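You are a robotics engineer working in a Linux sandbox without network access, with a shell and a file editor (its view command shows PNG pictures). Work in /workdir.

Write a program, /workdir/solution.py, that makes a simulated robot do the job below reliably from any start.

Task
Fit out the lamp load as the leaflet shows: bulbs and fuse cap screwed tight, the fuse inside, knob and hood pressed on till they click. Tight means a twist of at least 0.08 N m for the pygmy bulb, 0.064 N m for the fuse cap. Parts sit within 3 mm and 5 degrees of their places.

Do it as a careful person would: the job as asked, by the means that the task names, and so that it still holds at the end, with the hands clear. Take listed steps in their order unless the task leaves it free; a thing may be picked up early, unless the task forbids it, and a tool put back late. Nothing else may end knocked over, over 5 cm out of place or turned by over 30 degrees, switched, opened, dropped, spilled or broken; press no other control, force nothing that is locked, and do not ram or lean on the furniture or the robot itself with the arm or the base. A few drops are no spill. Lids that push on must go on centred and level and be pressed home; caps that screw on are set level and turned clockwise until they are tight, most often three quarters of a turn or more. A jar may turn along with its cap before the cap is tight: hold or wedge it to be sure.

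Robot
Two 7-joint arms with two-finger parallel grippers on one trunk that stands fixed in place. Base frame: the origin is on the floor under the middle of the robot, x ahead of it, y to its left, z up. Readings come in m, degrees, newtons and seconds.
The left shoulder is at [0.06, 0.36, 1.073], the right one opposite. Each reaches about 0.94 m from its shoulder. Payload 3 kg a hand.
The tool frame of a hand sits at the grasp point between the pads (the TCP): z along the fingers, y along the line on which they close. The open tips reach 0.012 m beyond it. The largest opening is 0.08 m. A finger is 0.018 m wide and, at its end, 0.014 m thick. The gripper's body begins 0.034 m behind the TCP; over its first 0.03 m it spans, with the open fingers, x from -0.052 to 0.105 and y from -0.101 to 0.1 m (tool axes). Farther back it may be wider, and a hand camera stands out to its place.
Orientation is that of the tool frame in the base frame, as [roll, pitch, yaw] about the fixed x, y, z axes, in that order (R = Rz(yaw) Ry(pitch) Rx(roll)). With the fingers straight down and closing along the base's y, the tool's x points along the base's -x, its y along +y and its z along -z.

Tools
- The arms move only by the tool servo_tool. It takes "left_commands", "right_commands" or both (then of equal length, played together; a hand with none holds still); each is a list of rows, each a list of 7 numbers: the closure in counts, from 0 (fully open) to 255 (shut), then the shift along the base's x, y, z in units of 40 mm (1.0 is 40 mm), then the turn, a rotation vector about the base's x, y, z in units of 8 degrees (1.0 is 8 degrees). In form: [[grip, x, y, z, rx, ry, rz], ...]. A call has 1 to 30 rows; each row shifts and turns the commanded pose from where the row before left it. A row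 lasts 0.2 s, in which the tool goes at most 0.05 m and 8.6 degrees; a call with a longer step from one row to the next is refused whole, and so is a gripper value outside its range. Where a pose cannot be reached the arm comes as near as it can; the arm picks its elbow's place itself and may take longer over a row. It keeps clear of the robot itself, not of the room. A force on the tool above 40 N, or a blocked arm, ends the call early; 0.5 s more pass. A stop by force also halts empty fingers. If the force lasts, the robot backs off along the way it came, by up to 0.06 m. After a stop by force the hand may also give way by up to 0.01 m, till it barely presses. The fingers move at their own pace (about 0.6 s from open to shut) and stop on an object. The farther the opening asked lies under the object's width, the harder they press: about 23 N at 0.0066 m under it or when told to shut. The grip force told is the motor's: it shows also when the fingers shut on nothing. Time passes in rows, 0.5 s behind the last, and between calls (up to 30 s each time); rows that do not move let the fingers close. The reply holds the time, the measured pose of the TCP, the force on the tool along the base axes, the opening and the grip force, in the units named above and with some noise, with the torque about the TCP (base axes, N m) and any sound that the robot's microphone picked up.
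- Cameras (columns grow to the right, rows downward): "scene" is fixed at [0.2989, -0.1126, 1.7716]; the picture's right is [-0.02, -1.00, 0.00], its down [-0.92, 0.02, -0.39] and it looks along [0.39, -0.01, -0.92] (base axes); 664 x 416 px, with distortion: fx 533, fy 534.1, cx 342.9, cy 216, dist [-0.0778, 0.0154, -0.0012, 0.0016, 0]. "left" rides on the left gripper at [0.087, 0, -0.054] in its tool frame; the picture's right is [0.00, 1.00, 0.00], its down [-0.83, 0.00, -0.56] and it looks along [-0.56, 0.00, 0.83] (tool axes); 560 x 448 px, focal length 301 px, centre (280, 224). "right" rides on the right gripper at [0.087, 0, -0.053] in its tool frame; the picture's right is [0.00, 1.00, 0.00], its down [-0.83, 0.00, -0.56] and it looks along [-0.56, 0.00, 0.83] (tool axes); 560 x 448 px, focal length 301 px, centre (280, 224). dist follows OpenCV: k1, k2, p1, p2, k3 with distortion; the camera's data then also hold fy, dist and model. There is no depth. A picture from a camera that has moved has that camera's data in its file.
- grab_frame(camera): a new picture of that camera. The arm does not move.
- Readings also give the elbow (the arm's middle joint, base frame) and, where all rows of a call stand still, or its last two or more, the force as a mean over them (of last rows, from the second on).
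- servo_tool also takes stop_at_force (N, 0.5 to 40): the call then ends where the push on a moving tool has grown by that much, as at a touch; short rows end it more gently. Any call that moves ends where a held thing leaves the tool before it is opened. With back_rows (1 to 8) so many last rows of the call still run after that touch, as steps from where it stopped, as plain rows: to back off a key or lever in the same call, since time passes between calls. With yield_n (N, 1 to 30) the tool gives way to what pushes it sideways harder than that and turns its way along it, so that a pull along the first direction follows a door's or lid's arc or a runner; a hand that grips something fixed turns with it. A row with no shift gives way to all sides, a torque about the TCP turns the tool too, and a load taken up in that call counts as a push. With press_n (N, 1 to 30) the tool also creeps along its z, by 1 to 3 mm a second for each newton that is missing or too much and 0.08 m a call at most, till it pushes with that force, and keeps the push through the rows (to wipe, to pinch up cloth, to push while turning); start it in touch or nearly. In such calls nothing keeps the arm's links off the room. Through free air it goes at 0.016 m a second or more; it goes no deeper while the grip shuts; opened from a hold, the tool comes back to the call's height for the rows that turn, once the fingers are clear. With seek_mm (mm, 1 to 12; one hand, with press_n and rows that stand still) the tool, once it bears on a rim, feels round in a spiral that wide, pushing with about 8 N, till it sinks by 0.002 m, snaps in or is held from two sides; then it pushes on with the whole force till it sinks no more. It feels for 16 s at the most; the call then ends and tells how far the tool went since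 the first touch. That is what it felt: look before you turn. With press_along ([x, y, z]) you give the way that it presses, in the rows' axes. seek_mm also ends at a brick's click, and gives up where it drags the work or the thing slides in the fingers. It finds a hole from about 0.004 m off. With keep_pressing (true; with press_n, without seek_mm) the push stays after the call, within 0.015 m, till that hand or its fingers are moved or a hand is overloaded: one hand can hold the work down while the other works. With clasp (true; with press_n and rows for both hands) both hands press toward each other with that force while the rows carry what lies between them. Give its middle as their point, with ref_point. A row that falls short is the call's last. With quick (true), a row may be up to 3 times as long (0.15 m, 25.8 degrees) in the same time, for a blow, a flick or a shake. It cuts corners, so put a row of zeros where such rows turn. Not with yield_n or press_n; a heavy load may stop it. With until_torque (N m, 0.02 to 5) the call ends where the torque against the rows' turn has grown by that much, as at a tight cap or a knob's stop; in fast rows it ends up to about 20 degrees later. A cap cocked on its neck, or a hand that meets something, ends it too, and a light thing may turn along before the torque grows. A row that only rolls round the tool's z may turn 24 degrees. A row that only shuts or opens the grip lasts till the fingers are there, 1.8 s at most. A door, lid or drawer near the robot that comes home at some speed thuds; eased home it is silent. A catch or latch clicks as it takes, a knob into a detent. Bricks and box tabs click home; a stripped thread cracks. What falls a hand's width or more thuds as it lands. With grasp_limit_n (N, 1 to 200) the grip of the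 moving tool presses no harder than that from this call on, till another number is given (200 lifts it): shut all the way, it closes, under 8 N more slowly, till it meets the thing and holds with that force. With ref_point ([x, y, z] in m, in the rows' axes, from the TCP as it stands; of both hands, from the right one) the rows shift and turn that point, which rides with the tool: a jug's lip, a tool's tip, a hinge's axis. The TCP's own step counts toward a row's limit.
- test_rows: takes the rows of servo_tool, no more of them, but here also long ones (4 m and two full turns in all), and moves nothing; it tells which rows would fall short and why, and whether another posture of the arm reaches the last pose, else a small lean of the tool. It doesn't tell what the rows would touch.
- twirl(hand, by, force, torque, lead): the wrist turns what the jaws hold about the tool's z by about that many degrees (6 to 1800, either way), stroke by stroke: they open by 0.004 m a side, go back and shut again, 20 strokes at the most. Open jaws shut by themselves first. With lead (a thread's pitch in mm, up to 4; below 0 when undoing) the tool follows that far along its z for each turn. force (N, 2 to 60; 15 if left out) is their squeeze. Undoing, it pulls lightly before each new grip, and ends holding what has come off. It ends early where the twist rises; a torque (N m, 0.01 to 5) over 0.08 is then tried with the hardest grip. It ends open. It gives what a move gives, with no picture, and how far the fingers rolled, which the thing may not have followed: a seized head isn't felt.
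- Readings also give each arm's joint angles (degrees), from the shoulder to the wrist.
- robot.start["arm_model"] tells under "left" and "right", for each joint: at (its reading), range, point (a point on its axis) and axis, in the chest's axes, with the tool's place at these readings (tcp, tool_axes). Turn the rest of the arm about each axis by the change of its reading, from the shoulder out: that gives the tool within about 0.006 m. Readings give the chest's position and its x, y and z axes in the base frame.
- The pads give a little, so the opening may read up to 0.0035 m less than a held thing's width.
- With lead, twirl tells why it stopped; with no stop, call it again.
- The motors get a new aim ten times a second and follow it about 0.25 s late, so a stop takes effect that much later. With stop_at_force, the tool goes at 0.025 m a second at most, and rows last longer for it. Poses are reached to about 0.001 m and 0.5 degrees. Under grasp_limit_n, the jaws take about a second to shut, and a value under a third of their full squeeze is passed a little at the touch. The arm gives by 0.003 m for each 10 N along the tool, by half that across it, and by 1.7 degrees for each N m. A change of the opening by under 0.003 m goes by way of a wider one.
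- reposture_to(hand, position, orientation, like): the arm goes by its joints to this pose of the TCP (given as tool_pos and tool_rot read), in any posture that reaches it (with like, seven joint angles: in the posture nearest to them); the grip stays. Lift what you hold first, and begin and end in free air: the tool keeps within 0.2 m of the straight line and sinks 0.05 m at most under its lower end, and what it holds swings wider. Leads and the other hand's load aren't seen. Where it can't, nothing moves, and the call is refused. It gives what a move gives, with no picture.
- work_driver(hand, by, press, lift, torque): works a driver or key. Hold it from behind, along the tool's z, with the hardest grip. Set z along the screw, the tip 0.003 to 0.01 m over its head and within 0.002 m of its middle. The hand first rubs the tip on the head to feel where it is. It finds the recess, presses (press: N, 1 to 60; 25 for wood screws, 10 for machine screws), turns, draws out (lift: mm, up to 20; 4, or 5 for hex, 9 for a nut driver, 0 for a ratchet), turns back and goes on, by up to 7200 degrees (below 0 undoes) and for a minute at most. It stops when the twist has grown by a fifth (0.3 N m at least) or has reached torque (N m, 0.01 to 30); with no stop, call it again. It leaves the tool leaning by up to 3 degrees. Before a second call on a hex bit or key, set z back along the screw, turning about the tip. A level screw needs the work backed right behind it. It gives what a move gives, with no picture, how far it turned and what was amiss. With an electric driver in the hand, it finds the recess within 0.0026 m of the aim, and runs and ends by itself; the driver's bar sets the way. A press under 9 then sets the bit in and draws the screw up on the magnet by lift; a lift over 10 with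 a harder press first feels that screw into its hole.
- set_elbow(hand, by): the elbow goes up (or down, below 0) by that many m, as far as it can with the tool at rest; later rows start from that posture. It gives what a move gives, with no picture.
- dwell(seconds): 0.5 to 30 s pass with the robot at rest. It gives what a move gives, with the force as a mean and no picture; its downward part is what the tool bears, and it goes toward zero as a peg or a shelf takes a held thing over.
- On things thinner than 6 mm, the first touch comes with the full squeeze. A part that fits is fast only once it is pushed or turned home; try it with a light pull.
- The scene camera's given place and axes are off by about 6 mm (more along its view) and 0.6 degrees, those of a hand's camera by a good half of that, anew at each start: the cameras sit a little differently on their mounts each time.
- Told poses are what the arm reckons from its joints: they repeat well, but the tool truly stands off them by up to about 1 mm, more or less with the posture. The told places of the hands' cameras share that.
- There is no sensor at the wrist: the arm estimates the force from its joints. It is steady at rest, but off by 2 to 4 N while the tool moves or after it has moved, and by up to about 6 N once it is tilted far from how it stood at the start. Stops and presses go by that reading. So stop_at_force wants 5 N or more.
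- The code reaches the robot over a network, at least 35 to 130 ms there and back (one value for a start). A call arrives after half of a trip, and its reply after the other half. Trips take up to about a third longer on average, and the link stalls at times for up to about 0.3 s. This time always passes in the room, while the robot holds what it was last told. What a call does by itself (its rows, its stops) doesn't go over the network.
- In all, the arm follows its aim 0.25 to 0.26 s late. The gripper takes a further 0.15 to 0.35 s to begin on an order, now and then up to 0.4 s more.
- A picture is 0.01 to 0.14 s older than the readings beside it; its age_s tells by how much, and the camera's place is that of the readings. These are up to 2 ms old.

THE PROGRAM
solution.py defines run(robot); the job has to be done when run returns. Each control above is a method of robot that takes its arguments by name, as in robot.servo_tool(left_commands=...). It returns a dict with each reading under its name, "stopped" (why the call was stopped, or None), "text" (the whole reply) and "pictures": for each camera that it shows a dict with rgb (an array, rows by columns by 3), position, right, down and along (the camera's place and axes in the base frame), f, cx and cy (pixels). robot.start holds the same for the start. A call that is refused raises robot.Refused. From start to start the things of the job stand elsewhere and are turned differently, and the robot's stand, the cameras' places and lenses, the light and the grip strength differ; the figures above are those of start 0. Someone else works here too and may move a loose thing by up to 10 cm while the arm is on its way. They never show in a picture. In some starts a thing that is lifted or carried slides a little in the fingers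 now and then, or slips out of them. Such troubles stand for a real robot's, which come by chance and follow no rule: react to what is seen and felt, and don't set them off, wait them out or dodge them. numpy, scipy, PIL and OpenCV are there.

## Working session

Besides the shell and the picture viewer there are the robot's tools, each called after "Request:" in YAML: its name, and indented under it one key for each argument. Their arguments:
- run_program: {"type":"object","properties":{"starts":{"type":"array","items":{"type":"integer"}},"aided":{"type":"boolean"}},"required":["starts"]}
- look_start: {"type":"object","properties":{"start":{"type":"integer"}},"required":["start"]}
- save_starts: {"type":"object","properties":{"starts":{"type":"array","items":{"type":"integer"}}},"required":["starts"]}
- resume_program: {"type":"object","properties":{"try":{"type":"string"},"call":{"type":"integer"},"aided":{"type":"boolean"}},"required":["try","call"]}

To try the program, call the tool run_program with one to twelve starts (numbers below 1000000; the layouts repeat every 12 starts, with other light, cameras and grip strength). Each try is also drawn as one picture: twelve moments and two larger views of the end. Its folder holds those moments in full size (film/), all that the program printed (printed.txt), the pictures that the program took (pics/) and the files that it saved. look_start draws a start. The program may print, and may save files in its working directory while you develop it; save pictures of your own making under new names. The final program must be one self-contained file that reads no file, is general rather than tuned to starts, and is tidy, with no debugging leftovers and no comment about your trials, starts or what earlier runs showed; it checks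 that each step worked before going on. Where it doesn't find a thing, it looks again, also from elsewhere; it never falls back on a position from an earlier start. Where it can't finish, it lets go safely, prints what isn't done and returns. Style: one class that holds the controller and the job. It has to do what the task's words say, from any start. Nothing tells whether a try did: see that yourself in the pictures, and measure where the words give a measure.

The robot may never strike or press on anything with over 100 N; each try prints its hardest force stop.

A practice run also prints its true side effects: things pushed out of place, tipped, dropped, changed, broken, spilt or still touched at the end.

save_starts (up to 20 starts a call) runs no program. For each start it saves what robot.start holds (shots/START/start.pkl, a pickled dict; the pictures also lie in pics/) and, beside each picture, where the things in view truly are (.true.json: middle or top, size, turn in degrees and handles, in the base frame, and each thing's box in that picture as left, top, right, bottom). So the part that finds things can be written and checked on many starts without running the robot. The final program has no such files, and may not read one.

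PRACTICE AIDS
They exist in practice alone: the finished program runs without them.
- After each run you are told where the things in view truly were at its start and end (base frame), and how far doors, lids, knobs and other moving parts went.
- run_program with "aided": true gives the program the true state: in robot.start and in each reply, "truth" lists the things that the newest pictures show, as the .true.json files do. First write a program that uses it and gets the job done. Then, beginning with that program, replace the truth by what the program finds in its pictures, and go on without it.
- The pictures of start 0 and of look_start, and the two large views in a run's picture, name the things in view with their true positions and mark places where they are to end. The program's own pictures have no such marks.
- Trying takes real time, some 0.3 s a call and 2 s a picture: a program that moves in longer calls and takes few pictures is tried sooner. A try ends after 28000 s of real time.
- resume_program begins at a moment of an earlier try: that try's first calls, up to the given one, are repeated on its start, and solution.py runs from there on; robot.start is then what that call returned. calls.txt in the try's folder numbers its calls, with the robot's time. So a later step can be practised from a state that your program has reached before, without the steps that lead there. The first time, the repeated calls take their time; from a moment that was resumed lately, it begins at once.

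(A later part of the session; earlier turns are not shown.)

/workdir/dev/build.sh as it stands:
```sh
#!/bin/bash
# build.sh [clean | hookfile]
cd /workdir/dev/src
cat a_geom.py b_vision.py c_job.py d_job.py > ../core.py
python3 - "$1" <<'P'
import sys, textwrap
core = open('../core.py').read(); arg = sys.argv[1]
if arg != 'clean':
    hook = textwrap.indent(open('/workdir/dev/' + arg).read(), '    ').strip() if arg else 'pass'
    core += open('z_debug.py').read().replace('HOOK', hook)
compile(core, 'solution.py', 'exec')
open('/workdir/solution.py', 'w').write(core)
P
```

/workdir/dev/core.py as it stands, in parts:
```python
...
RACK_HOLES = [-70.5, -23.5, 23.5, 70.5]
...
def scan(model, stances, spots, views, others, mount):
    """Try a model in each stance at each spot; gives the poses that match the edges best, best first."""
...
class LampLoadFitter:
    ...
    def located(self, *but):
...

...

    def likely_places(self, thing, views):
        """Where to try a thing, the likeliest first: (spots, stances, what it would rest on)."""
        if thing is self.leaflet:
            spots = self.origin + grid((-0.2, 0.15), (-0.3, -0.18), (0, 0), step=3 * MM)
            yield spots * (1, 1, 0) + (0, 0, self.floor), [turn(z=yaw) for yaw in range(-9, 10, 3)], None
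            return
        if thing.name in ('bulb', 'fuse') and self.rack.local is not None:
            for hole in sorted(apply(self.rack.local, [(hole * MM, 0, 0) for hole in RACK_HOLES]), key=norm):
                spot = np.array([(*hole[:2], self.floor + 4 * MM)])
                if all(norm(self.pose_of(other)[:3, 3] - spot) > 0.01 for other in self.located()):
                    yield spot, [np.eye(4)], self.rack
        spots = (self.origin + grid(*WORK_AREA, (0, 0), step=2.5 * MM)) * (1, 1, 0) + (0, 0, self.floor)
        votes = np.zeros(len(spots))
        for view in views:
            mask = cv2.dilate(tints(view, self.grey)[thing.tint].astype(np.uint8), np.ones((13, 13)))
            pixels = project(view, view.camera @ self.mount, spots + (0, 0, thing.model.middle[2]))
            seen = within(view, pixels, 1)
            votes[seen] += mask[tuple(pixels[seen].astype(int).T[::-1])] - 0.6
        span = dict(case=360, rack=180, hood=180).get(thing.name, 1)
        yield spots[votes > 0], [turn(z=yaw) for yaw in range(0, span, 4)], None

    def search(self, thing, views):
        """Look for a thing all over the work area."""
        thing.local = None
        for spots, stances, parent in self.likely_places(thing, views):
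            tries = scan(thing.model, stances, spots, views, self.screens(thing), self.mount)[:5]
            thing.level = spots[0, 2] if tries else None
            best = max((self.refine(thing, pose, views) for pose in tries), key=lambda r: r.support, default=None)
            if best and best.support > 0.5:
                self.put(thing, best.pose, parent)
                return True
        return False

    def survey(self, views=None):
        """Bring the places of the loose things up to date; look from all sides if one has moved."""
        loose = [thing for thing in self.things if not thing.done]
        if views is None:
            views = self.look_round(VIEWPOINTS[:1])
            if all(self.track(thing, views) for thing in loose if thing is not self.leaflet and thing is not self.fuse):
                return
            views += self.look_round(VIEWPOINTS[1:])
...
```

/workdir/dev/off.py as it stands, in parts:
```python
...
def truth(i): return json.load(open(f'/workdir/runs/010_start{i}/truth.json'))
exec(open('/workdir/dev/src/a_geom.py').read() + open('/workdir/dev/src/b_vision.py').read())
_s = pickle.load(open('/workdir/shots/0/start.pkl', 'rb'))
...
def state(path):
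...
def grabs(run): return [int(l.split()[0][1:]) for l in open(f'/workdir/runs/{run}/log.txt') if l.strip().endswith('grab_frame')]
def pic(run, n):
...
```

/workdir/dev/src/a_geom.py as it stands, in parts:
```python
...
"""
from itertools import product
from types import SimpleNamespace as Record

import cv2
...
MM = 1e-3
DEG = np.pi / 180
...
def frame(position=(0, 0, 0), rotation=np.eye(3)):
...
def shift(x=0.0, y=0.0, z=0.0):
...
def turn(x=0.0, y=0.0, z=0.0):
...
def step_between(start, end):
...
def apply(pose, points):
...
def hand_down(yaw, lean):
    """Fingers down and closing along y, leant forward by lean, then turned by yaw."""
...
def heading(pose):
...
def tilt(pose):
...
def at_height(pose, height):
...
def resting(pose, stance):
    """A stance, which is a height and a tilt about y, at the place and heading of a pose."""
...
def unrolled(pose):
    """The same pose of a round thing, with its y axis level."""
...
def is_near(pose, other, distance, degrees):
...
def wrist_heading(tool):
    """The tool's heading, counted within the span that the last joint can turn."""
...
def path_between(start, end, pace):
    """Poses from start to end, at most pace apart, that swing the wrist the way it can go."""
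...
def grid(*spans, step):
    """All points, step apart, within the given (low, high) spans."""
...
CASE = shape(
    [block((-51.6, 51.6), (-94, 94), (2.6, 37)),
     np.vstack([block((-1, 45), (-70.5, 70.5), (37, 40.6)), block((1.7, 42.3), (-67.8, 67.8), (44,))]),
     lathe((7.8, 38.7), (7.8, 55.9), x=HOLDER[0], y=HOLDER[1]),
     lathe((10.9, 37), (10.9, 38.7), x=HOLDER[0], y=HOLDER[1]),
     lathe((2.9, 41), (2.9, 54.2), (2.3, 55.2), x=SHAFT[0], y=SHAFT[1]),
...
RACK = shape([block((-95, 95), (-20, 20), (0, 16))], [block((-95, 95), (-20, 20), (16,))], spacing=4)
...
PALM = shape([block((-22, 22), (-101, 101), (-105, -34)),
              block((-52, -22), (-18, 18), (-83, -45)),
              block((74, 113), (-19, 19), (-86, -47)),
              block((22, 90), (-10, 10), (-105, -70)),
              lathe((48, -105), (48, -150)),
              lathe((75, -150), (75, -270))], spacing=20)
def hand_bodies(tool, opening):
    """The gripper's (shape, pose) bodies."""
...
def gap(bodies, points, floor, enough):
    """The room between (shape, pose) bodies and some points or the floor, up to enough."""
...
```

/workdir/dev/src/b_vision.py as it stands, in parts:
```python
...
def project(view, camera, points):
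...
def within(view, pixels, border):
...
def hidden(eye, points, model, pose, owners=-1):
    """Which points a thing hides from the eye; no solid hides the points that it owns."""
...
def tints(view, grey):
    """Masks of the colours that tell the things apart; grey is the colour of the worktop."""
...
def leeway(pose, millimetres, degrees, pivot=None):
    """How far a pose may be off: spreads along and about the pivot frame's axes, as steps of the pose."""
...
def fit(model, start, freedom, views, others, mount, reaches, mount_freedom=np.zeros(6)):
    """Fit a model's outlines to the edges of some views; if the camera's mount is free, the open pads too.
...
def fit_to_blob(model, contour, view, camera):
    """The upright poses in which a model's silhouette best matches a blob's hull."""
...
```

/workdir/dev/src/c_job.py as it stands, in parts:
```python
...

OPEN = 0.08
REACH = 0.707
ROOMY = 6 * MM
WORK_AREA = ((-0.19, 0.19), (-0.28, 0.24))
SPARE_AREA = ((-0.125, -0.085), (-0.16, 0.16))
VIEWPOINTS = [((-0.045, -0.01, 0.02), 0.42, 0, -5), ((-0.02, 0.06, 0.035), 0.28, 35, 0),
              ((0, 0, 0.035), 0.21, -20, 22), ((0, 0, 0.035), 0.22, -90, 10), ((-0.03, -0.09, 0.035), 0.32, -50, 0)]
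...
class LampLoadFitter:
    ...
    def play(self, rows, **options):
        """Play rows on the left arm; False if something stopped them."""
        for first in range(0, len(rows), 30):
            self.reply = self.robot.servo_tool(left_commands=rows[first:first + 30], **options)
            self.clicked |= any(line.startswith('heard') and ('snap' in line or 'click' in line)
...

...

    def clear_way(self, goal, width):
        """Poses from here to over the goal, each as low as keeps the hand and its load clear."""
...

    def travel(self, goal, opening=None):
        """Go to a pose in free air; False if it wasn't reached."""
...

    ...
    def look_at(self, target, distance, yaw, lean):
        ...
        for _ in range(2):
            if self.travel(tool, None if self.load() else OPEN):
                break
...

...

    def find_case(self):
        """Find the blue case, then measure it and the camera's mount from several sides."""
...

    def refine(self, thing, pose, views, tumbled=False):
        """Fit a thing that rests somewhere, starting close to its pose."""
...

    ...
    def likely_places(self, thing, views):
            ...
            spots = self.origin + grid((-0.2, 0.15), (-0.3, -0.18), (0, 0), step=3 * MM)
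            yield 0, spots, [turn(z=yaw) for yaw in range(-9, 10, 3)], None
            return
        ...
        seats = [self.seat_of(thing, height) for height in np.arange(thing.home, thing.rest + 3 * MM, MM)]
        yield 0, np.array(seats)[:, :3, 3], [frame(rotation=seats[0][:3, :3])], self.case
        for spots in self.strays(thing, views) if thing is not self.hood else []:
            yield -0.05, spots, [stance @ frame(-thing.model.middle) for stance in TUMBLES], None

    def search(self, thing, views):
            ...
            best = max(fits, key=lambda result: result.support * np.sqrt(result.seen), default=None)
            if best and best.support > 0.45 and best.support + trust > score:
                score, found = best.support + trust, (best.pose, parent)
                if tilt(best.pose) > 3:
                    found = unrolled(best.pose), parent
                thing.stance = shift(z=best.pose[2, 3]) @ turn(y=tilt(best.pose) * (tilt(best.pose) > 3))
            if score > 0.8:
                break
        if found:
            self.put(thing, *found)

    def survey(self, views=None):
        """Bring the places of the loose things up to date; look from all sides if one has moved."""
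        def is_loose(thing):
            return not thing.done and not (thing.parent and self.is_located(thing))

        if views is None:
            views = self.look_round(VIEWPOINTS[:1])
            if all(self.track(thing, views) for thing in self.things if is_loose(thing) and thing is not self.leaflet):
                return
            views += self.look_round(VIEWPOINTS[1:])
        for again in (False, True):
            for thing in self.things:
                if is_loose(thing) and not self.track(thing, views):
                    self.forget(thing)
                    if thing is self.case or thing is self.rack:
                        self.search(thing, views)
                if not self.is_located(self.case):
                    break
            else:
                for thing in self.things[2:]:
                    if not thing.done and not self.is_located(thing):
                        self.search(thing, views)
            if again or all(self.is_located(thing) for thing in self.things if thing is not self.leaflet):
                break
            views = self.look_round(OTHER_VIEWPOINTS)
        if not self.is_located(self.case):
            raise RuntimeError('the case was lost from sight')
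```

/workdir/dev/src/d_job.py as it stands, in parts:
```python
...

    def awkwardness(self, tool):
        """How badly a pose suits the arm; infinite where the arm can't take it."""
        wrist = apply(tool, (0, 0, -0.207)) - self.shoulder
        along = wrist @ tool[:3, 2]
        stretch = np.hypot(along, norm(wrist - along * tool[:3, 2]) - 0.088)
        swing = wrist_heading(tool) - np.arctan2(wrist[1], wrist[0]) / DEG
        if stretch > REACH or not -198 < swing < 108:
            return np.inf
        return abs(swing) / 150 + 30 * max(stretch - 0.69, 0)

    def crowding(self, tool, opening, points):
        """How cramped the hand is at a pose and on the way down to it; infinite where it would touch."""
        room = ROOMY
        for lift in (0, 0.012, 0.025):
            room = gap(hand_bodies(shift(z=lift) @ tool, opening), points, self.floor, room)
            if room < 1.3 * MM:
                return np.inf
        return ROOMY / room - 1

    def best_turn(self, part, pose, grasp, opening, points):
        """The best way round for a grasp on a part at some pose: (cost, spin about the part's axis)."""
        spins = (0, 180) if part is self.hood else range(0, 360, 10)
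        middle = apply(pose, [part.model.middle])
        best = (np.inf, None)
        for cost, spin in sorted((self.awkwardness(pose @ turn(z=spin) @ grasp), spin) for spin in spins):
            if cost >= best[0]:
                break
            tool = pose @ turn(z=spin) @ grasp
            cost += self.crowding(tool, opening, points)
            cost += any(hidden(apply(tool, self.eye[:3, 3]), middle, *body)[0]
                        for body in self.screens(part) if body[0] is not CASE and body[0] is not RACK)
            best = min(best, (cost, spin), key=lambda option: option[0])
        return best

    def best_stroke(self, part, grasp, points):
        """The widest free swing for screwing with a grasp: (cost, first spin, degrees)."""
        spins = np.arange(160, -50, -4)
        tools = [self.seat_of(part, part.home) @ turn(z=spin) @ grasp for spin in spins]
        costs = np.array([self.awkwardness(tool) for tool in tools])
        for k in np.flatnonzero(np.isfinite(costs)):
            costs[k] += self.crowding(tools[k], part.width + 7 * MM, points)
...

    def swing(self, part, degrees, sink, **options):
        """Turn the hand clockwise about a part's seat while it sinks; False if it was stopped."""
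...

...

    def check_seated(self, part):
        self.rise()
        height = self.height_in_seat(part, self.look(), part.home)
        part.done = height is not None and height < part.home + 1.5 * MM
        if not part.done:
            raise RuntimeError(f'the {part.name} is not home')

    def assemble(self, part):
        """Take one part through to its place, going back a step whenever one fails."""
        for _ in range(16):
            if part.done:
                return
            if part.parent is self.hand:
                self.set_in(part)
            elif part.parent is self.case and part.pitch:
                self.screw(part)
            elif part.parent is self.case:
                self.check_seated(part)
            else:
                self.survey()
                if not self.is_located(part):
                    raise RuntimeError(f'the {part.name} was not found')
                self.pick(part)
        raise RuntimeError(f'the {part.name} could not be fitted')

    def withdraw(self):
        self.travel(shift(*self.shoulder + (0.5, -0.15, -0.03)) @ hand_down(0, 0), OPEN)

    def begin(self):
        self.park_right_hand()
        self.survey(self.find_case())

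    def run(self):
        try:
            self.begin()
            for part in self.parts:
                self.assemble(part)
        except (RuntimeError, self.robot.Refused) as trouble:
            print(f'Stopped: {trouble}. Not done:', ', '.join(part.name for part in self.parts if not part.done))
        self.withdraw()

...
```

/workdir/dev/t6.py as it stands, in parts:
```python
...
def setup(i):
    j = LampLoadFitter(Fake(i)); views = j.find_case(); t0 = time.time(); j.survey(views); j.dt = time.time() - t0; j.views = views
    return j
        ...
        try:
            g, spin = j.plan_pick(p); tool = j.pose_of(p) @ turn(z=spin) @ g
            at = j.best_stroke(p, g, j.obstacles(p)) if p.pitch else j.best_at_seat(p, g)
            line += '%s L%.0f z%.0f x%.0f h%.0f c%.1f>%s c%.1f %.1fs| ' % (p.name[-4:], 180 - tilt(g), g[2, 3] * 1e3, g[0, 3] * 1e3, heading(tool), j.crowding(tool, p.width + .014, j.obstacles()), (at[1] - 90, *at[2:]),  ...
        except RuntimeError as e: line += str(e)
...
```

```bash
cd /workdir/dev; cat > ed.py <<'E'
def sub(path, old, new):
    s = open(path).read(); assert s.count(old) == 1, (path, old[:50], s.count(old)); open(path, 'w').write(s.replace(old, new))
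def between(path, start, end, new):
    s = open(path).read(); i = s.index(start); j = s.index(end, i) if end else len(s); open(path, 'w').write(s[:i] + new + s[j:])
A, B, C, D, Z = ('/workdir/dev/src/' + n for n in ('a_geom.py', 'b_vision.py', 'c_job.py', 'd_job.py', 'z_debug.py'))
E
python3 - <<'E'
from ed import *
between(C, "    def clear_way(", "    def travel(", '''    def raised_clear(self, tool, width, points):
        """The pose, raised till the hand and its load are clear of the points."""
        while gap(hand_bodies(tool, width) + [(part.model, tool @ part.local) for part in self.load()],
                  points, self.floor, 0.012) < 0.011:
            tool = shift(z=0.004) @ tool
        return tool

    def clear_way(self, goal, width):
        """Poses from here to over the goal, which rise no sooner and no higher than they must."""
        points, stride = self.obstacles(), 1 if self.load() else 2
        way = [self.aim, *path_between(self.aim, goal, 0.02)]
        heights = maximum_filter1d([self.raised_clear(tool, width, points)[2, 3] for tool in way], 2 * stride + 1)
        heights = np.minimum(np.maximum.accumulate(heights), np.maximum.accumulate(heights[::-1])[::-1])
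        return [at_height(way[k], heights[k]) for k in (*range(0, len(way) - 1, stride), -1)]

''')
sub(C, "if self.travel(tool, None if self.load() else OPEN):", "if self.travel(self.raised_clear(tool, OPEN, self.obstacles()), None if self.load() else OPEN):")
between(C, "    def find_case(", "    def refine(", '''    def sight_case(self, target):
        """Look for the blue case round a target; gives the view and the case's pose, if it is there."""
        view = self.look_at(target, 0.42, 0, -5)
        blue = tints(view, np.median(view.image.reshape(-1, 3), axis=0))['blue']
        blobs = cv2.findContours(blue.astype(np.uint8), cv2.RETR_EXTERNAL, cv2.CHAIN_APPROX_NONE)[0]
        fits = [fit(CASE, pose, leeway(pose, (10, 10, 20), (1, 1, 4)), [view], [], self.mount, (6, 4, 3, 2))
                for blob in sorted(blobs, key=cv2.contourArea)[-3:] if cv2.contourArea(blob) > 1000
                for pose in fit_to_blob(CASE.outlines[0], blob[:, 0].astype(float), view, view.camera)]
        best = max(fits, key=lambda result: result.support * (result.seen > 100), default=None)
        return view, resting(best.pose, shift(z=best.pose[2, 3])) if best and best.support > 0.6 else None

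    def find_case(self):
        """Find the case, then measure it and the camera's mount from several sides; gives the views."""
        for ahead, aside in ((0.7, -0.3), (0.72, -0.25), (0.65, -0.35), (0.65, -0.1), (0.6, -0.5), (0.55, -0.3)):
            view, pose = self.sight_case(self.shoulder + (ahead, aside, -0.3))
            if pose is None:
                continue
            self.case.local, self.origin, self.floor = pose, pose[:3, 3], pose[2, 3]
            views = [view] + self.look_round(VIEWPOINTS[1:])
            best = fit(CASE, pose, leeway(pose, (10, 10, 10), (0.1, 0.1, 3)), views, [], self.mount,
                       (20, 14, 10, 7, 5, 3, 2, 2), np.repeat([4 * MM, 0.6 * DEG], 3))
            if best.support > 0.75:
                break
        else:
            raise RuntimeError('the case was not found')
        self.case.local, self.mount = best.pose, best.mount
        self.origin, self.floor = best.pose[:3, 3], best.pose[2, 3]
        self.case.stance = shift(z=self.floor)
        pixels = project(view, view.camera, self.origin + grid(*WORK_AREA, (0, 0), step=0.01))
        self.grey = np.median(view.image[tuple(pixels[within(view, pixels, 1)].astype(int).T[::-1])], axis=0)
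        return views

''')
sub(C, "yield 0, spots, [turn(z=yaw) for yaw in range(-9, 10, 3)], None", "yield 0.1, spots, [turn(z=yaw) for yaw in range(-9, 10, 3)], None")
sub(C, """        yield 0, np.array(seats)[:, :3, 3], [frame(rotation=seats[0][:3, :3])], self.case
""", """        support = None if thing is self.knob or thing is self.hood else self.case
        yield 0, np.array(seats)[:, :3, 3], [frame(rotation=seats[0][:3, :3])], support
""")
between(C, "            if best and best.support > 0.45 and", None, '''            if best and best.support > 0.45 and best.support + trust > score:
                score, found = best.support + trust, (best.pose, parent)
            if score > 0.8:
                break
        if found:
            pose, parent = found
            askew = tilt(pose) > 3
            thing.stance = shift(z=pose[2, 3]) @ turn(y=tilt(pose) * askew)
            self.put(thing, unrolled(pose) if askew else pose, parent)

    def is_loose(self, thing):
        return not (thing.done or thing is self.leaflet or thing.parent and self.is_located(thing))

    def locate(self, views):
        """Follow each loose thing in the views, and search for those that aren't where they were."""
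        for group in ([self.case], [self.rack], self.things[2:]):
            for thing in group:
                if self.is_loose(thing) and not self.track(thing, views):
                    self.forget(thing)
            for thing in group:
                if not thing.done and not self.is_located(thing):
                    self.search(thing, views)
            if not self.is_located(self.case):
                return

    def survey(self, part):
        """Bring the places of the loose things up to date; look from all sides if one is missing."""
        views = self.look_round(VIEWPOINTS[:1])
        if all(self.track(thing, views) for thing in self.things if self.is_loose(thing)):
            return
        self.locate(views + self.look_round(VIEWPOINTS[1:]))
        for thing in (self.case, part):
            if not self.is_located(thing):
                self.locate(self.look_round(OTHER_VIEWPOINTS))
            if not self.is_located(thing):
                raise RuntimeError(f'the {thing.name} was not found')
''')
between(D, "    def awkwardness(", "    def swing(", '''    def awkwardness(self, tool):
        """How badly a pose suits the arm; infinite where the arm can't take it."""
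        fingers = tool[:3, 2]
        wrist = tool[:3, 3] - 0.207 * fingers - self.shoulder
        along = wrist @ fingers
        stretch = np.hypot(along, norm(wrist - along * fingers) - 0.088)
        swing = wrist_heading(tool) - np.arctan2(wrist[1], wrist[0]) / DEG
        outward = fingers[:2] @ wrist[:2] / norm(wrist[:2])
        if stretch > REACH or not -198 < swing < 108 or -fingers[2] < max(0.15, 0.8 * outward):
            return np.inf
        return (abs(swing) / 150 + 30 * max(stretch - 0.69, 0) + 2 * max(fingers[2] + 0.65, 0)
                + sum(is_near(tool, mishap, 0.015, 15) for mishap in self.mishaps))

    def crowding(self, tool, part, room_to_open, points):
        """How cramped the hand is round a part and on the way down to it; infinite where it would touch."""
        room = ROOMY
        for lift, spare in ((0, room_to_open), (0, 0), (0.012, room_to_open), (0.025, room_to_open)):
            room = gap(hand_bodies(shift(z=lift) @ tool, part.width + spare), points, self.floor, room)
            if room < 1.2 * MM:
                return np.inf
        return ROOMY / room - 1

    def best_turn(self, part, pose, grasp, room_to_open, points):
        """The best way round for a grasp on a part at some pose: (cost, spin about the part's axis)."""
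        spins = (0, 180) if part is self.hood or 20 < tilt(pose) < 160 else range(0, 360, 10)
        middle = apply(pose, [part.model.middle])
        best = (np.inf, None)
        for cost, spin in sorted((self.awkwardness(pose @ turn(z=spin) @ grasp), spin) for spin in spins):
            if cost >= best[0]:
                break
            tool = pose @ turn(z=spin) @ grasp
            cost += self.crowding(tool, part, room_to_open, points)
            cost += any(hidden(apply(tool, self.eye[:3, 3]), middle, *body)[0]
                        for body in self.screens(part) if body[0] is not CASE and body[0] is not RACK)
            best = min(best, (cost, spin), key=first)
        return best

    def best_stroke(self, part, grasp, points):
        """The widest free swing for screwing with a grasp: (cost, first spin, degrees)."""
        spins = np.arange(160, -50, -4)
        tools = [self.seat_of(part, part.home) @ turn(z=spin) @ grasp for spin in spins]
        costs = np.array([self.awkwardness(tool) for tool in tools])
        for k in np.flatnonzero(np.isfinite(costs)):
            costs[k] += self.crowding(tools[k], part, 7 * MM, points)
        return min((30 / count + 0.15 * costs[k:k + count + 1].max(), spins[k], 4 * count)
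                   for count in range(5, 25) for k in range(len(spins) - count))

    def best_at_seat(self, part, grasp, points):
        """The best way round to set a part in: (cost, spin, degrees that it can then be screwed)."""
        if part.pitch and tilt(grasp) > 135:
            stroke = self.best_stroke(part, grasp, points)
            if stroke[0] < np.inf:
                return stroke
        cost, spin = self.best_turn(part, self.seat_of(part, part.rest), grasp, 10 * MM, points)
        return cost + 3 * bool(part.pitch), spin, 0

    def best_rest(self, part, grasp, points):
        """The best way to put a part down on the worktop, for a new grip: (cost, the part's pose)."""
        spots = self.origin + grid(*SPARE_AREA, (0, 0), step=0.01)
        room = cKDTree(points).query(spots)[0]
        spot = frame(spots[np.argmax(np.minimum(room, 0.07) - 0.1 * np.abs(spots[:, 1] - self.shoulder[1] + 0.25))])
        centred = frame(-part.model.middle)
        rests = [spot] * (part.name not in ('bulb', 'fuse'))
        rests += [spot @ shift(z=part.model.size[0] / 2) @ turn(z=yaw) @ turn(y=90) @ centred
                  for yaw in (160, 190, 120, 230, 80, 270) if part is not self.hood]
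        best = (np.inf, None)
        for rank, pose in enumerate(rests):
            cost, spin = self.best_turn(part, pose, grasp, 14 * MM, points)
            if 3 * rank + cost < best[0]:
                best = 3 * rank + cost, pose @ turn(z=spin)
        return best

    def grasps(self, part):
        """The grasps for a part that stands, in its own frame, with their costs."""
        if part is self.hood:
            return [(abs(lean - 30) / 40 + aside / 0.04, shift(x=-aside, z=part.holds[0]) @ hand_down(0, lean))
                    for lean in range(25, 51, 5) for aside in (0.015, 0.025, 0.035, 0.045, 0.055)]
        return [(abs(lean - 18) / 40 + rank / 3, shift(z=hold) @ hand_down(0, lean))
                for lean in range(10, 41, 5) for rank, hold in enumerate(part.holds)]

    def side_grasps(self, part):
        """Grasps across a round part, with the fingertips drawn back from the surface that it may lie on."""
        found = []
        for lean in (*range(-140, -39, 5), *range(40, 141, 5)) if part is not self.hood else ():
            overlap = (0.4 * part.width - 0.9 * MM - 9 * MM * abs(np.cos(lean * DEG))) / abs(np.sin(lean * DEG))
            grasp = shift(z=0.73 * part.model.size[2]) @ hand_down(0, lean) @ shift(z=overlap - 12 * MM)
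            if overlap > -0.5 * MM and gap([(PALM, grasp)], part.model.skin, -1, ROOMY) == ROOMY:
                found.append((3, grasp))
        return found

    def plan_pick(self, part):
        """The grasp, with its spin, that suits where a part is and its seat, or else a place to rest."""
        points, pose = self.obstacles(part), self.pose_of(part)
        for best_at_goal in (self.best_at_seat, self.best_rest):
            best = (np.inf, None, None)
            for cost, grasp in sorted(self.grasps(part) + self.side_grasps(part), key=first):
                if cost >= best[0]:
                    break
                here, spin = self.best_turn(part, pose, grasp, 14 * MM, points)
                if cost + here < best[0]:
                    best = min(best, (cost + here + best_at_goal(part, grasp, points)[0], grasp, spin), key=first)
            if best[0] < np.inf:
                return best[1:]
        raise RuntimeError(f'the {part.name} cannot be gripped where it is')

    # ------------------------------------------------------------ handling

    def holds(self, part):
        return abs(self.reply['left_grip_width'] - part.width) < 3.5 * MM and self.reply['left_grasp_force'] > 3

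    def pick(self, part):
        """Grip a loose part, looking at it on the way down; leaves it in the hand if that worked."""
        grasp, spin = self.plan_pick(part)
        opening = part.width + 14 * MM

        def tool(lift=0.0):
            return shift(z=lift) @ self.pose_of(part) @ turn(z=spin) @ grasp

        if not self.travel(tool(0.045), opening):
            return self.mishaps.append(tool())
        views = [self.look()]
        if self.track(part, views):
            self.play(self.rows_to(tool(0.032), 0.007))
            if self.lower(tool(), 0.005, 8) < 2 * MM:
                self.play([self.row()])
                views.append(self.look())
                if self.track(part, views[1:]) and self.track(part, views):
                    self.settle(tool())
                    self.set_fingers(0, grasp_limit_n=part.squeeze)
                    if self.holds(part):
                        held = inv(self.hand.local) @ self.pose_of(part) @ turn(z=spin)
                        part.parent, part.local = self.hand, shift(y=-held[1, 3]) @ held
                        return
                    self.set_fingers(opening)
            self.rise()
        self.mishaps.append(tool())
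        self.forget(part)

    def put_down(self, part):
        """Lay the held part on a free place of the worktop and let go."""
        pose = self.best_rest(part, inv(part.local), self.obstacles(part))[1]
        if pose is None:
            raise RuntimeError(f'there is no place to put the {part.name} down')
        tool = pose @ inv(part.local)
        if self.travel(shift(z=0.012) @ tool):
            self.lower(shift(z=-0.5 * MM) @ tool, 2 * MM, 7)
            self.set_fingers(part.width + 14 * MM)
            self.forget(part)
            self.rise()
        elif not self.holds(part):
            self.forget(part)

    def line_up(self, part, spin):
        """Bring the held part just over its seat by sight; False if it slid far, or something isn't seen."""
        grasp = inv(part.local)
        for height in (part.clear + 4 * MM, *[part.mouth + 2.5 * MM] * 3):
            view = self.look()
            if not (self.holds(part) and self.track_in_hand(part, view) and is_near(grasp, inv(part.local), 4 * MM, 5)):
                return False
            if not self.track(self.case, [view]):
                self.survey(part)
                return False
            miss = step_between(self.seat_of(part, height), self.pose_of(part))
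            if norm(miss[:2]) < 0.4 * MM and abs(miss[2]) < 2 * MM and height < part.mouth + 3 * MM:
                break
            self.settle(self.seat_of(part, height) @ turn(z=spin) @ inv(part.local))
        return True

    def set_in(self, part):
        """Carry the held part to its seat and lower it in; it stays in the hand if that didn't work."""
        if not self.holds(part):
            return self.forget(part)
        cost, spin, degrees = self.best_at_seat(part, inv(part.local), self.obstacles(part))
        if cost == np.inf:
            return self.put_down(part)

        def tool(height):
            return self.seat_of(part, height) @ turn(z=spin) @ inv(part.local)

        if not (self.travel(tool(part.clear + 12 * MM)) and self.line_up(part, spin)):
            return
        depth = part.rest if part.pitch or part is self.fuse else part.mouth - 5 * MM
        if self.lower(tool(depth), 1.5 * MM, 7) > 2.5 * MM or not self.holds(part):
            if part is self.fuse:
                self.track_on_rim(part)
            return self.rise(0.02)
        if degrees:
            self.swing(part, degrees, part.pitch * degrees / 360)
        elif part is self.knob or part is self.hood:
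            self.press(tool(part.home))
        self.put(part, self.seat_of(part, apply(inv(self.case.local), self.pose_of(part)[:3, 3])[2]), self.case)
        self.set_fingers(part.width + 7 * MM)

''')
sub(C, "OPEN = 0.08\n", "first = itemgetter(0)\nOPEN = 0.08\n")
sub(A, "from itertools import product\n", "from itertools import product\nfrom operator import itemgetter\n")
sub(C, "for first in range(0, len(rows), 30):", "for start in range(0, len(rows), 30):"); sub(C, "rows[first:first + 30]", "rows[start:start + 30]")
between(D, "    def check_seated(", None, '''    def check_seated(self, part):
        self.rise()
        height = self.height_in_seat(part, self.look(), part.home)
        part.done = height is not None and height < part.home + 1.5 * MM
        if not part.done:
            self.forget(part)

    def assemble(self, part):
        """Take one part through to its place, going back a step whenever one fails."""
        self.mishaps = []
        for _ in range(24):
            if part.done:
                return
            if part.parent is self.hand:
                self.set_in(part)
            elif part.parent is self.case and part.pitch:
                self.screw(part)
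            elif part.parent is self.case:
                self.check_seated(part)
            else:
                self.survey(part)
                if part.parent is not self.case:
                    self.pick(part)
        raise RuntimeError(f'the {part.name} could not be fitted')

    def withdraw(self):
        """Put down what is still held and take the hand away."""
        for part in self.load():
            self.put_down(part)
        self.travel(shift(*self.shoulder + (0.5, -0.15, -0.03)) @ hand_down(0, 0), OPEN)

    def begin(self):
        self.park_right_hand()
        self.locate(self.find_case())

    def run(self):
        try:
            self.begin()
            for part in self.parts:
                self.assemble(part)
        except (RuntimeError, self.robot.Refused) as trouble:
            print(f'Stopped: {trouble}. Not done:', ', '.join(part.name for part in self.parts if not part.done))
        self.withdraw()


def run(robot):
    LampLoadFitter(robot).run()
''')
E
./build.sh; cat smoke.py; cat > t10.py <<'E'
# offline: search for dropped parts on the drop runs
import sys, re, time, ast, glob, os
from off import load, pic, grabs, state, fmt
import core; from core import *
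N = {'bulb': 'pygmy bulb', 'fuse': 'slim fuse', 'fuse cap': 'fuse cap', 'knob': 'cream knob', 'hood': 'amber hood'}
def fell(run):
    for l in open(f'/workdir/runs/{run}/log.txt'):
        m = re.match(r'FELL ([a-z ]+) (\d+) (.*)', l)
        if m: yield m.group(1), int(m.group(2)), ast.literal_eval(m.group(3))
def job(run, n):
    j = state(f'{run}/state_{n:03d}.pkl'); j.mishaps = []
    for t in j.things:
        if not hasattr(t, 'stance'): t.stance = shift(z=t.level if t.level else 0)
    j.origin = np.r_[j.origin[:2], j.floor]
    return j
def views(run, n): return [load(pic(run, k)) for k in [k for k in grabs(run) if k > n][:5]]
if __name__ == '__main__':
  for run in sys.argv[1:]:
    for name, n, truth in fell(run):
        j = job(run, n); V = views(run, n); part = next(p for p in j.parts if not p.done); assert part.name == name
        trail = []; refine = j.refine; places = j.likely_places
        def pl(*a):
            for x in places(*a): trail.append(0); yield x
        def rf(*a):
            r = refine(*a); trail[-1] = max(trail[-1], r.support); return r
        j.likely_places, j.refine = pl, rf
        t0 = time.time(); j.search(part, V); dt = time.time() - t0; line = '%s %s %d %.0fs [%s] ' % (run[4:], name, n, dt, ' '.join('%.2f' % x for x in trail))
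        if j.is_located(part):
            P = j.pose_of(part); m = apply(P, part.model.middle); t = min(truth, key=lambda t: norm(m - t['centre']))
            line += 'err %s tilt %.0f/%d on %s' % (((m - t['centre']) * 1e3).round(1), tilt(P), t['tilt'], part.parent and part.parent.name)
            t0 = time.time()
            if part.parent is not j.case:
              try:
                g, spin = j.plan_pick(part); tool = P @ turn(z=spin) @ g; at = j.best_at_seat(part, g, j.obstacles(part))
                line += ' | lean %.0f world %.0f h%.0f seat %.1f %s %.0fs' % (180 - np.arctan2(g[0, 2], g[2, 2]) / DEG % 360, 180 - tilt(tool), heading(tool), at[0], at[1], time.time() - t0)
              except RuntimeError as e: line += ' | ' + str(e)
        else: line += 'NOT FOUND ' + str([(t['centre'], t['tilt']) for t in truth][-1:])
        print(line, flush=True)
E
(python3 t10.py 022_start12 022_start14 022_start15 022_start16 > /tmp/a.txt 2>&1 &  python3 t10.py 022_start17 022_start18 022_start19 022_start28 > /tmp/b.txt 2>&1; wait); cat /tmp/a.txt /tmp/b.txt
```

```text
# offline smoke test of the debug build: runs until the first real motion is needed
import sys, os, runpy; sys.path.insert(0, '/workdir/dev')
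from t6 import Fake
os.makedirs('/tmp/smoke', exist_ok=True); os.chdir('/tmp/smoke')
class F(Fake):
    n = 0
    def grab_frame(s, camera):
        s.n += 1
        if s.n > 6: print('smoke ok'); sys.exit()
        return Fake.grab_frame(s, camera)
runpy.run_path('/workdir/solution.py')['run'](F(0))
start12 bulb 64 0s [0.26 0.22 0.20 0.87] err [-0.2  0.5 -0.2] tilt 0/0 on case
start12 knob 137 1s [0.91] err [-0.2  0.8 -0.7] tilt 0/0 on None | lean -50 world 50 h160 seat inf None 2s
start12 hood 163 12s [0.35 0.89] err [ 0.3  0.6 -0.9] tilt 0/0 on None | lean 30 world 30 h-90 seat 1.6 0 0s
start14 bulb 42 9s [0.22 0.23 0.26 0.39 0.87] err [ 0.6 -0.2 -0.6] tilt 78/78 on None | the bulb cannot be gripped where it is
start14 fuse cap 122 0s [0.91] err [-0.4 -0.5 -0.3] tilt 0/0 on None | lean 20 world 20 h-50 seat 1.4 108 2s
start14 knob 146 1s [0.45 0.95] err [-0.2 -0.1 -0.6] tilt 0/0 on None | lean 15 world 15 h-10 seat 0.4 90 0s
start14 hood 170 11s [0.29 0.30] NOT FOUND [([0.867, -0.004, 0.813], 28)]
start15 bulb 48 9s [0.21 0.40 0.26 0.66 0.48 0.93] err [-0.3  0.6 -0.7] tilt 9/9 on None | lean 20 world 17 h-20 seat 1.3 120 2s
start15 bulb 72 0s [0.17 0.34 0.71] err [-0.2  0.5 -1.1] tilt 0/0 on rack | lean 25 world 25 h-11 seat 2.4 52 1s
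start15 fuse cap 117 0s [0.42 0.95] err [-0.1  0.6 -1.5] tilt 0/0 on case
start15 knob 140 1s [0.44 0.97] err [-0.2  0.8 -1.5] tilt 0/0 on None | lean 20 world 20 h-30 seat 0.0 60 0s
start15 hood 164 11s [0.46 0.26] err [ 1.9 13.8 13. ] tilt 0/90 on None | lean 30 world 30 h-9 seat 0.6 0 0s
start16 bulb 24 0s [0.88] err [ 0.3 -0.1 -0.3] tilt 0/0 on rack | lean 20 world 20 h-10 seat 1.4 112 1s
start16 bulb 191 0s [0.89] err [ 0.3 -0.  -0.3] tilt 0/0 on rack | lean 20 world 20 h-10 seat 1.3 116 1s
start16 fuse 213 0s [0.23 0.28 0.80] err [ 0.5  0.4 -0.6] tilt 0/0 on rack | lean 10 world 10 h-20 seat 0.0 70 0s
start16 fuse cap 235 2s [0.48 0.21 0.31] err [ 758.4 -238.2  741. ] tilt 0/89 on None | the fuse cap cannot be gripped where it is
start16 hood 287 9s [0.33 0.91] err [ 0.4 -0.2 -0.8] tilt 0/0 on None | lean 35 world 35 h-90 seat 0.6 0 0s
start17 bulb 23 0s [0.80] err [ 1.   1.6 -0.5] tilt 0/0 on rack | lean 20 world 20 h-10 seat 1.4 112 1s
start17 bulb 45 0s [0.86] err [ 1.   1.4 -0.6] tilt 0/0 on rack | lean 20 world 20 h-10 seat 1.3 120 1s
start17 fuse cap 242 0s [0.97] err [ 0.1  1.  -0.5] tilt 0/0 on None | lean 20 world 20 h-21 seat 1.4 116 1s
start17 knob 266 1s [0.90] err [ 0.9  1.3 -1.2] tilt 0/0 on None | lean 10 world 10 h-20 seat 0.1 80 1s
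start17 hood 288 11s [0.95] err [ 0.5  1.6 -1.7] tilt 0/0 on None | lean 35 world 35 h9 seat 1.5 0 0s
start18 bulb 23 14s [0.22 0.79 0.83 0.47 0.38 0.37 0.60 0.22] err [ 0.2 -0.2  1.2] tilt 0/0 on case
start18 fuse cap 113 0s [0.83] err [ 0.7 -0.7  1. ] tilt 0/0 on None | lean 20 world 20 h-20 seat 1.4 116 1s
start18 knob 137 1s [0.44 0.92] err [-0.  -0.7  0.7] tilt 0/0 on None | lean 10 world 10 h0 seat 0.2 90 0s
start19 bulb 23 7s [0.18 0.25 0.90] err [ 0.4  0.4 -0.8] tilt 90/90 on None | the bulb cannot be gripped where it is
Traceback (most recent call last):
  File "/workdir/dev/t10.py", line 27, in <module>
    t0 = time.time(); j.search(part, V); dt = time.time() - t0; line = '%s %s %d %.0fs [%s] ' % (run[4:], name, n, dt, ' '.join('%.2f' % x for x in trail))
                      ~~~~~~~~^^^^^^^^^
  File "/workdir/dev/core.py", line 716, in search
    for trust, spots, stances, parent in self.likely_places(thing, views):
                                         ~~~~~~~~~~~~~~~~~~^^^^^^^^^^^^^^
  File "/workdir/dev/t10.py", line 23, in pl
    for x in places(*a): trail.append(0); yield x
             ~~~~~~^^^^
  File "/workdir/dev/core.py", line 709, in likely_places
    for spots in self.strays(thing, views) if thing is not self.hood else []:
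                 ^^^^^^^^^^^^^^^^^^^^^^^^^^^^^^^^^^^^^^^^^^^^^^^^^^^^^^^^^^^
  File "/workdir/dev/core.py", line 672, in strays
    votes = self.tinted(part, spots, views, 3)
  File "/workdir/dev/core.py", line 663, in tinted
    mask = cv2.dilate(tints(view, self.grey)[thing.tint].astype(np.uint8), np.ones((slack, slack)))
                      ~~~~~~~~~~~~~~~~~~~~~~^^^^^^^^^^^^
KeyError: 'plain'
```

```bash
cd /workdir/dev; python3 - <<'E'
from ed import *
between(C, "    def likely_places(", "    def is_loose(", '''    def likely_places(self, thing, views):
        """Where to try a thing, the likeliest first, each with the trust that a match there earns."""
        def place(trust, spots, stances, parent=None, tumbled=False):
            return Record(trust=trust, spots=np.array(spots), stances=stances, parent=parent, tumbled=tumbled)

        if thing is self.leaflet:
            spots = self.origin + grid((-0.2, 0.15), (-0.3, -0.18), (0, 0), step=3 * MM)
            yield place(0.15, spots, [turn(z=yaw) for yaw in range(-9, 10, 3)])
            return
        if thing.name not in ('bulb', 'fuse'):
            spots = self.origin + grid(*WORK_AREA, (0, 0), step=2.5 * MM)
            votes = self.tinted(thing, spots + (0, 0, thing.model.middle[2]), views, 13)
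            stances = [turn(z=yaw) for yaw in range(0, dict(case=360, rack=180, hood=180).get(thing.name, 1), 4)]
            stances += [shift(z=thing.model.size[2]) @ turn(y=180)] * (thing is self.cap or thing is self.knob)
            yield place(0.04, spots[(votes > 0).sum(0) > 1.5 * (votes < 0).sum(0)], stances)
        elif self.is_located(self.rack):
            for hole in sorted(apply(self.rack.local, [(hole * MM, 0, 4 * MM) for hole in RACK_HOLES]), key=norm):
                if all(norm(self.pose_of(other)[:3, 3] - hole) > 0.01 for other in self.located()):
                    yield place(0.13, [hole], [np.eye(4)], self.rack)
        if thing is self.case or thing is self.rack:
            return
        seats = [self.seat_of(thing, height) for height in np.arange(thing.home, thing.rest + 3 * MM, MM)]
        yield place(0.02, [seat[:3, 3] for seat in seats], [frame(rotation=seats[0][:3, :3])],
                    None if thing is self.knob or thing is self.hood else self.case)
        for spots in self.strays(thing, views) if thing is not self.hood else []:
            yield place(-0.03, spots, [stance @ frame(-thing.model.middle) for stance in TUMBLES], tumbled=True)

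    def search(self, thing, views):
        """Look for a thing all over the work area, however it may have come to rest."""
        self.forget(thing)
        score, found = 0.6, None
        for place in self.likely_places(thing, views):
            tries = scan(thing.model, place.stances, place.spots, views, self.screens(thing), self.mount)[:6]
            best = max((self.refine(thing, pose, views, place.tumbled) for pose in tries),
                       key=lambda result: result.support * np.sqrt(result.seen), default=None)
            if best and best.support + place.trust > score:
                score, found = best.support + place.trust, (best.pose, place.parent)
            if score > 0.76:
                break
        if found:
            pose, parent = found
            askew = tilt(pose) > 3
            thing.stance = shift(z=pose[2, 3]) @ turn(y=tilt(pose) * askew)
            self.put(thing, unrolled(pose) if askew else pose, parent)

''')
between(D, "    def plan_pick(", "    # ------------------------------------------------------------ handling", '''    def plan_pick(self, part):
        """The grasp, spin and opening that suit where a part is and its seat, or else a place to rest."""
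        points, pose = self.obstacles(part), self.pose_of(part)
        for best_at_goal, spare in product((self.best_at_seat, self.best_rest), (14 * MM, 5 * MM)):
            best = (np.inf, None, None)
            for cost, grasp in sorted(self.grasps(part) + self.side_grasps(part), key=first):
                if cost >= best[0]:
                    break
                here, spin = self.best_turn(part, pose, grasp, spare, points)
                if cost + here < best[0]:
                    best = min(best, (cost + here + best_at_goal(part, grasp, points)[0], grasp, spin), key=first)
            if best[0] < np.inf:
                return best[1], best[2], part.width + spare
        raise RuntimeError(f'the {part.name} cannot be gripped where it is')

''')
sub(D, "        grasp, spin = self.plan_pick(part)\n        opening = part.width + 14 * MM\n", "        grasp, spin, opening = self.plan_pick(part)\n")
s = open(D).read().replace('room_to_open', 'spare'); open(D, 'w').write(s)
sub('t10.py', "g, spin = j.plan_pick(part)", "g, spin, op = j.plan_pick(part)")
sub('t10.py', "    j.origin =", "    j.fuse.tint = 'pale'\n    j.origin =")
sub('t6.py', "j.survey(views)", "j.locate(views)"); sub('t6.py', "g, spin = j.plan_pick(p)", "g, spin, op = j.plan_pick(p)")
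sub('t6.py', "j.best_stroke(p, g, j.obstacles(p)) if p.pitch else j.best_at_seat(p, g)", "j.best_at_seat(p, g, j.obstacles(p))"); sub('t6.py', "j.crowding(tool, p.width + .014, j.obstacles())", "j.crowding(tool, p, .014, j.obstacles(p))")
E
./build.sh; cat > t11.py <<'E'
# offline: can a part be picked after it was moved by up to 10 cm?
import sys, time
from off import state
import core; from core import *
from t10 import job
rng = np.random.default_rng(int(sys.argv[1])); import glob, re, collections
tally = collections.Counter()
for run in sys.argv[3:]:
    log = open(f'/workdir/runs/{run}/log.txt').read()
    for name in sys.argv[2].split(','):
        n = int(re.search(r'>> pick %s #(\d+)' % name, log).group(1))
        for rep in range(6):
            j = job(run, n); part = next(p for p in j.parts if not p.done); mover = part.parent or part; P0 = mover.local.copy()
            others = np.vstack([apply(j.pose_of(t), t.model.skin) for t in j.located(mover) if t.parent is not mover]); tree = cKDTree(others[others[:, 2] < j.floor + 0.05][:, :2])
            while True:
                a = rng.uniform(0, 2 * np.pi); r = rng.uniform(0.04, 0.1); P = shift(r * np.cos(a), r * np.sin(a)) @ P0 @ turn(z=rng.uniform(-15, 15))
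                pts = apply(P, mover.model.skin); d = tree.query(pts[:, :2])[0].min()
                if d > 0.006 and pts[:, 0].min() > 0.605 and pts[:, 1].max() < 0.3 and pts[:, 0].max() < 1.0: break
            mover.local = P; t0 = time.time()
            try:
                g, spin, op = j.plan_pick(part); at = j.best_at_seat(part, g, j.obstacles(part)); lean = 180 - np.arctan2(g[0, 2], g[2, 2]) / DEG % 360
                res = 'park' if at[0] == np.inf else 'side' if lean < 0 or (lean > 40.1 and name != 'hood') else 'narrow' if op < part.width + 0.01 else 'ok'
            except RuntimeError: res = 'FAIL'; lean = 0
            tally[name, res] += 1
            if res != 'ok': print(run[4:], name, res, (j.pose_of(part)[:2, 3] * 1e3).round(), 'h%.0f' % heading(P), 'gap %.0f lean %.0f %.0fs' % (d * 1e3, lean, time.time() - t0), flush=True)
print(sorted(tally.items()))
E
(python3 t10.py 022_start14 022_start19 022_start28 > /tmp/a.txt 2>&1 &  python3 t11.py 0 "fuse cap,knob,hood,bulb,fuse" 020_start20 020_start21 020_start25 020_start27 > /tmp/b.txt 2>&1; wait); cat /tmp/a.txt /tmp/b.txt
```

```text
start14 bulb 42 7s [0.27 0.24 0.26 0.39 0.87] err [ 0.6 -0.2 -0.6] tilt 78/78 on None | the bulb cannot be gripped where it is
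start14 fuse cap 122 0s [0.91] err [-0.4 -0.5 -0.3] tilt 0/0 on None | lean 20 world 20 h-50 seat 1.4 108 2s
start14 knob 146 1s [0.45 0.95] err [-0.2 -0.1 -0.6] tilt 0/0 on None | lean 15 world 15 h-10 seat 0.4 90 0s
start14 hood 170 10s [0.29 0.30] NOT FOUND [([0.867, -0.004, 0.813], 28)]
start19 bulb 23 6s [0.21 0.25 0.90] err [ 0.4  0.4 -0.8] tilt 90/90 on None | the bulb cannot be gripped where it is
start19 fuse 94 15s [0.24 0.21 0.19 0.22 0.36 0.63 0.63 0.68 0.76 0.55 0.48] err [-0.4 -0.5 -0.2] tilt 95/90 on None | the fuse cannot be gripped where it is
start19 fuse cap 118 0s [0.97] err [-0.1  0.  -0.7] tilt 0/0 on None | lean 20 world 20 h-20 seat 1.4 112 1s
start19 knob 142 1s [0.84] err [-0.2  0.3 -1.3] tilt 0/0 on None | lean 15 world 15 h-30 seat 0.1 80 1s
start19 hood 164 10s [0.89] err [ 0.2 -0.3 -1.3] tilt 0/0 on None | lean 35 world 35 h-6 seat 1.6 0 0s
start28 bulb 24 11s [0.27 0.19 0.40 0.31 0.40 0.43 0.46 0.54] NOT FOUND [([0.775, 0.211, 0.771], 0)]
start28 bulb 68 11s [0.25 0.14 0.17 0.27 0.36 0.48 0.29 0.40 0.39 0.40] NOT FOUND [([7.472, -5.699, -60.004], 99)]
start28 fuse 98 4s [0.21 0.24 0.22 0.20 0.36 0.82] err [ 151.5 -312.5  -53.3] tilt 95/0 on None | the fuse cannot be gripped where it is
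start28 knob 130 1s [0.89] err [-0.5 -0.7 -1. ] tilt 0/0 on None | lean 15 world 15 h-30 seat 0.2 80 1s
start28 hood 152 11s [0.89] err [-0.6 -1.  -1.6] tilt 0/0 on None | lean 30 world 30 h-9 seat 1.6 0 0s
start20 fuse cap side [720.  29.] h-13 gap 12 lean -50 1s
start20 knob narrow [713.   8.] h7 gap 18 lean 25 2s
start20 knob FAIL [700. -34.] h-8 gap 14 lean 0 3s
start21 hood FAIL [ 869. -110.] h-180 gap 43 lean 0 0s
start21 fuse FAIL [930. 240.] h-168 gap 34 lean 0 0s
start25 fuse FAIL [973. 227.] h-177 gap 46 lean 0 0s
start25 fuse FAIL [969. 181.] h167 gap 35 lean 0 0s
start25 fuse FAIL [920. 186.] h163 gap 32 lean 0 0s
start27 fuse FAIL [958. 268.] h1 gap 91 lean 0 0s
start27 fuse FAIL [972. 177.] h-4 gap 12 lean 0 0s
start27 fuse FAIL [955. 233.] h-6 gap 70 lean 0 0s
[(('bulb', 'ok'), 24), (('fuse', 'FAIL'), 7), (('fuse', 'ok'), 17), (('fuse cap', 'ok'), 23), (('fuse cap', 'side'), 1), (('hood', 'FAIL'), 1), (('hood', 'ok'), 23), (('knob', 'FAIL'), 1), (('knob', 'narrow'), 1), (('knob', 'ok'), 22)]
```

```bash
cd /workdir/dev; cat > t12.py <<'E'
# offline: which arm can grip a moved hood?
import sys, time, re, collections
import core; from core import *
from t10 import job
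rng = np.random.default_rng(1); tally = collections.Counter()
G = [(aside, lean, shift(x=-aside, z=hold) @ hand_down(0, lean)) for lean in range(-10, 51, 5) for aside in (-0.03, 0, 0.015, 0.03, 0.045, 0.055, 0.065, 0.072) for hold in (0.07,)]
for run in sys.argv[1:]:
    log = open(f'/workdir/runs/{run}/log.txt').read(); n = int(re.search(r'>> pick hood #(\d+)', log).group(1))
    j = job(run, n); part = j.hood; P0 = part.local.copy(); pts0 = j.obstacles(part); tree = cKDTree(pts0[pts0[:, 2] < j.floor + 0.08][:, :2]); S = j.shoulder.copy()
    line = '%s hood %s leaflet %s: ' % (run[4:], (P0[:2, 3] * 1e3).round(), (j.leaflet.local[:2, 3] * 1e3).round())
    for rep in range(14):
        while True:
            a = rng.uniform(0, 2 * np.pi); r = rng.uniform(0.05, 0.1); P = shift(r * np.cos(a), r * np.sin(a)) @ P0 @ turn(z=rng.uniform(-15, 15))
            pts = apply(P, part.model.skin); d = tree.query(pts[:, :2])[0].min()
            if d > 0.006 and pts[:, 0].min() > 0.605 and pts[:, 0].max() < 1.0: break
        part.local = P; j.shoulder = S
        try: j.plan_pick(part); res = 'ok'
        except RuntimeError:
            res = 'none'
            for name, sh in (('right', S * (1, -1, 1)), ('ext', S)):
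                j.shoulder = sh
                if any(j.best_turn(part, P, g, 0.008, pts0)[0] < np.inf for *_, g in G): res = name
            line += '%s(%.0f %.0f h%.0f) ' % (res, *(P[:2, 3] * 1e3), (heading(P) + 90) % 180 - 90)
        tally[res] += 1
    print(line, flush=True)
print(tally)
E
(python3 t12.py 020_start20 020_start21 020_start22 020_start23 020_start24 020_start25 > /tmp/a.txt 2>&1 &  python3 t12.py 020_start26 020_start27 022_start16 022_start17 022_start18 022_start19 > /tmp/b.txt 2>&1; wait); cat /tmp/a.txt /tmp/b.txt; grep "search hood" ../runs/020_start20/log.txt | cut -c1-200
```

```text
start20 hood [737. -87.] leaflet [ 845. -172.]: 
start21 hood [ 779. -101.] leaflet [ 807. -180.]: ext(866 -117 h1) 
start22 hood [820. -87.] leaflet [ 720. -173.]: right(906 -113 h4) ext(869 -131 h-16) right(905 -107 h-6) none(893 -123 h-13) none(873 -79 h13) right(891 -103 h9) right(898 -114 h1) none(849 -139 h3) 
start23 hood [810. -99.] leaflet [ 768. -178.]: none(875 -138 h-1) ext(880 -104 h-1) ext(861 -66 h20) right(874 -91 h14) right(868 -90 h13) right(862 -101 h15) 
start24 hood [ 751. -106.] leaflet [ 805. -175.]: right(837 -117 h21) right(817 -136 h18) 
start25 hood [741. -94.] leaflet [ 804. -175.]: 
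Counter({'ok': 67, 'right': 9, 'ext': 4, 'none': 4})
start26 hood [ 769. -112.] leaflet [ 804. -175.]: 
start27 hood [ 763. -101.] leaflet [ 777. -171.]: right(850 -117 h14) 
start16 hood [ 763. -106.] leaflet [ 812. -175.]: ext(848 -136 h5) 
start17 hood [ 781. -104.] leaflet [ 805. -174.]: ext(845 -96 h16) 
start18 hood [792. -94.] leaflet [ 806. -176.]: right(880 -131 h-6) ext(878 -104 h-2) 
start19 hood [810. -91.] leaflet [ 814. -173.]: ext(876 -121 h-4) right(908 -95 h-23) right(897 -114 h-12) right(900 -107 h-26) 
Counter({'ok': 75, 'right': 5, 'ext': 4})
 search hood -> True 0.92/474 0.92/474 0.92/474 0.92/474 0.92/474 (736.7 -87.5 738.9) h-0.2 t0.1  err(-0.2 -0.5 -1.1) true yaw 0.0 tilt 0 cpu 21.8
 search hood -> True 0.86/522 0.86/522 0.86/522 0.86/522 0.86/522 (828.0 -119.3 738.8) h179.6 t0.1  err(0.1 -0.3 -1.2) true yaw 0.0 tilt 0 cpu 9.3
```

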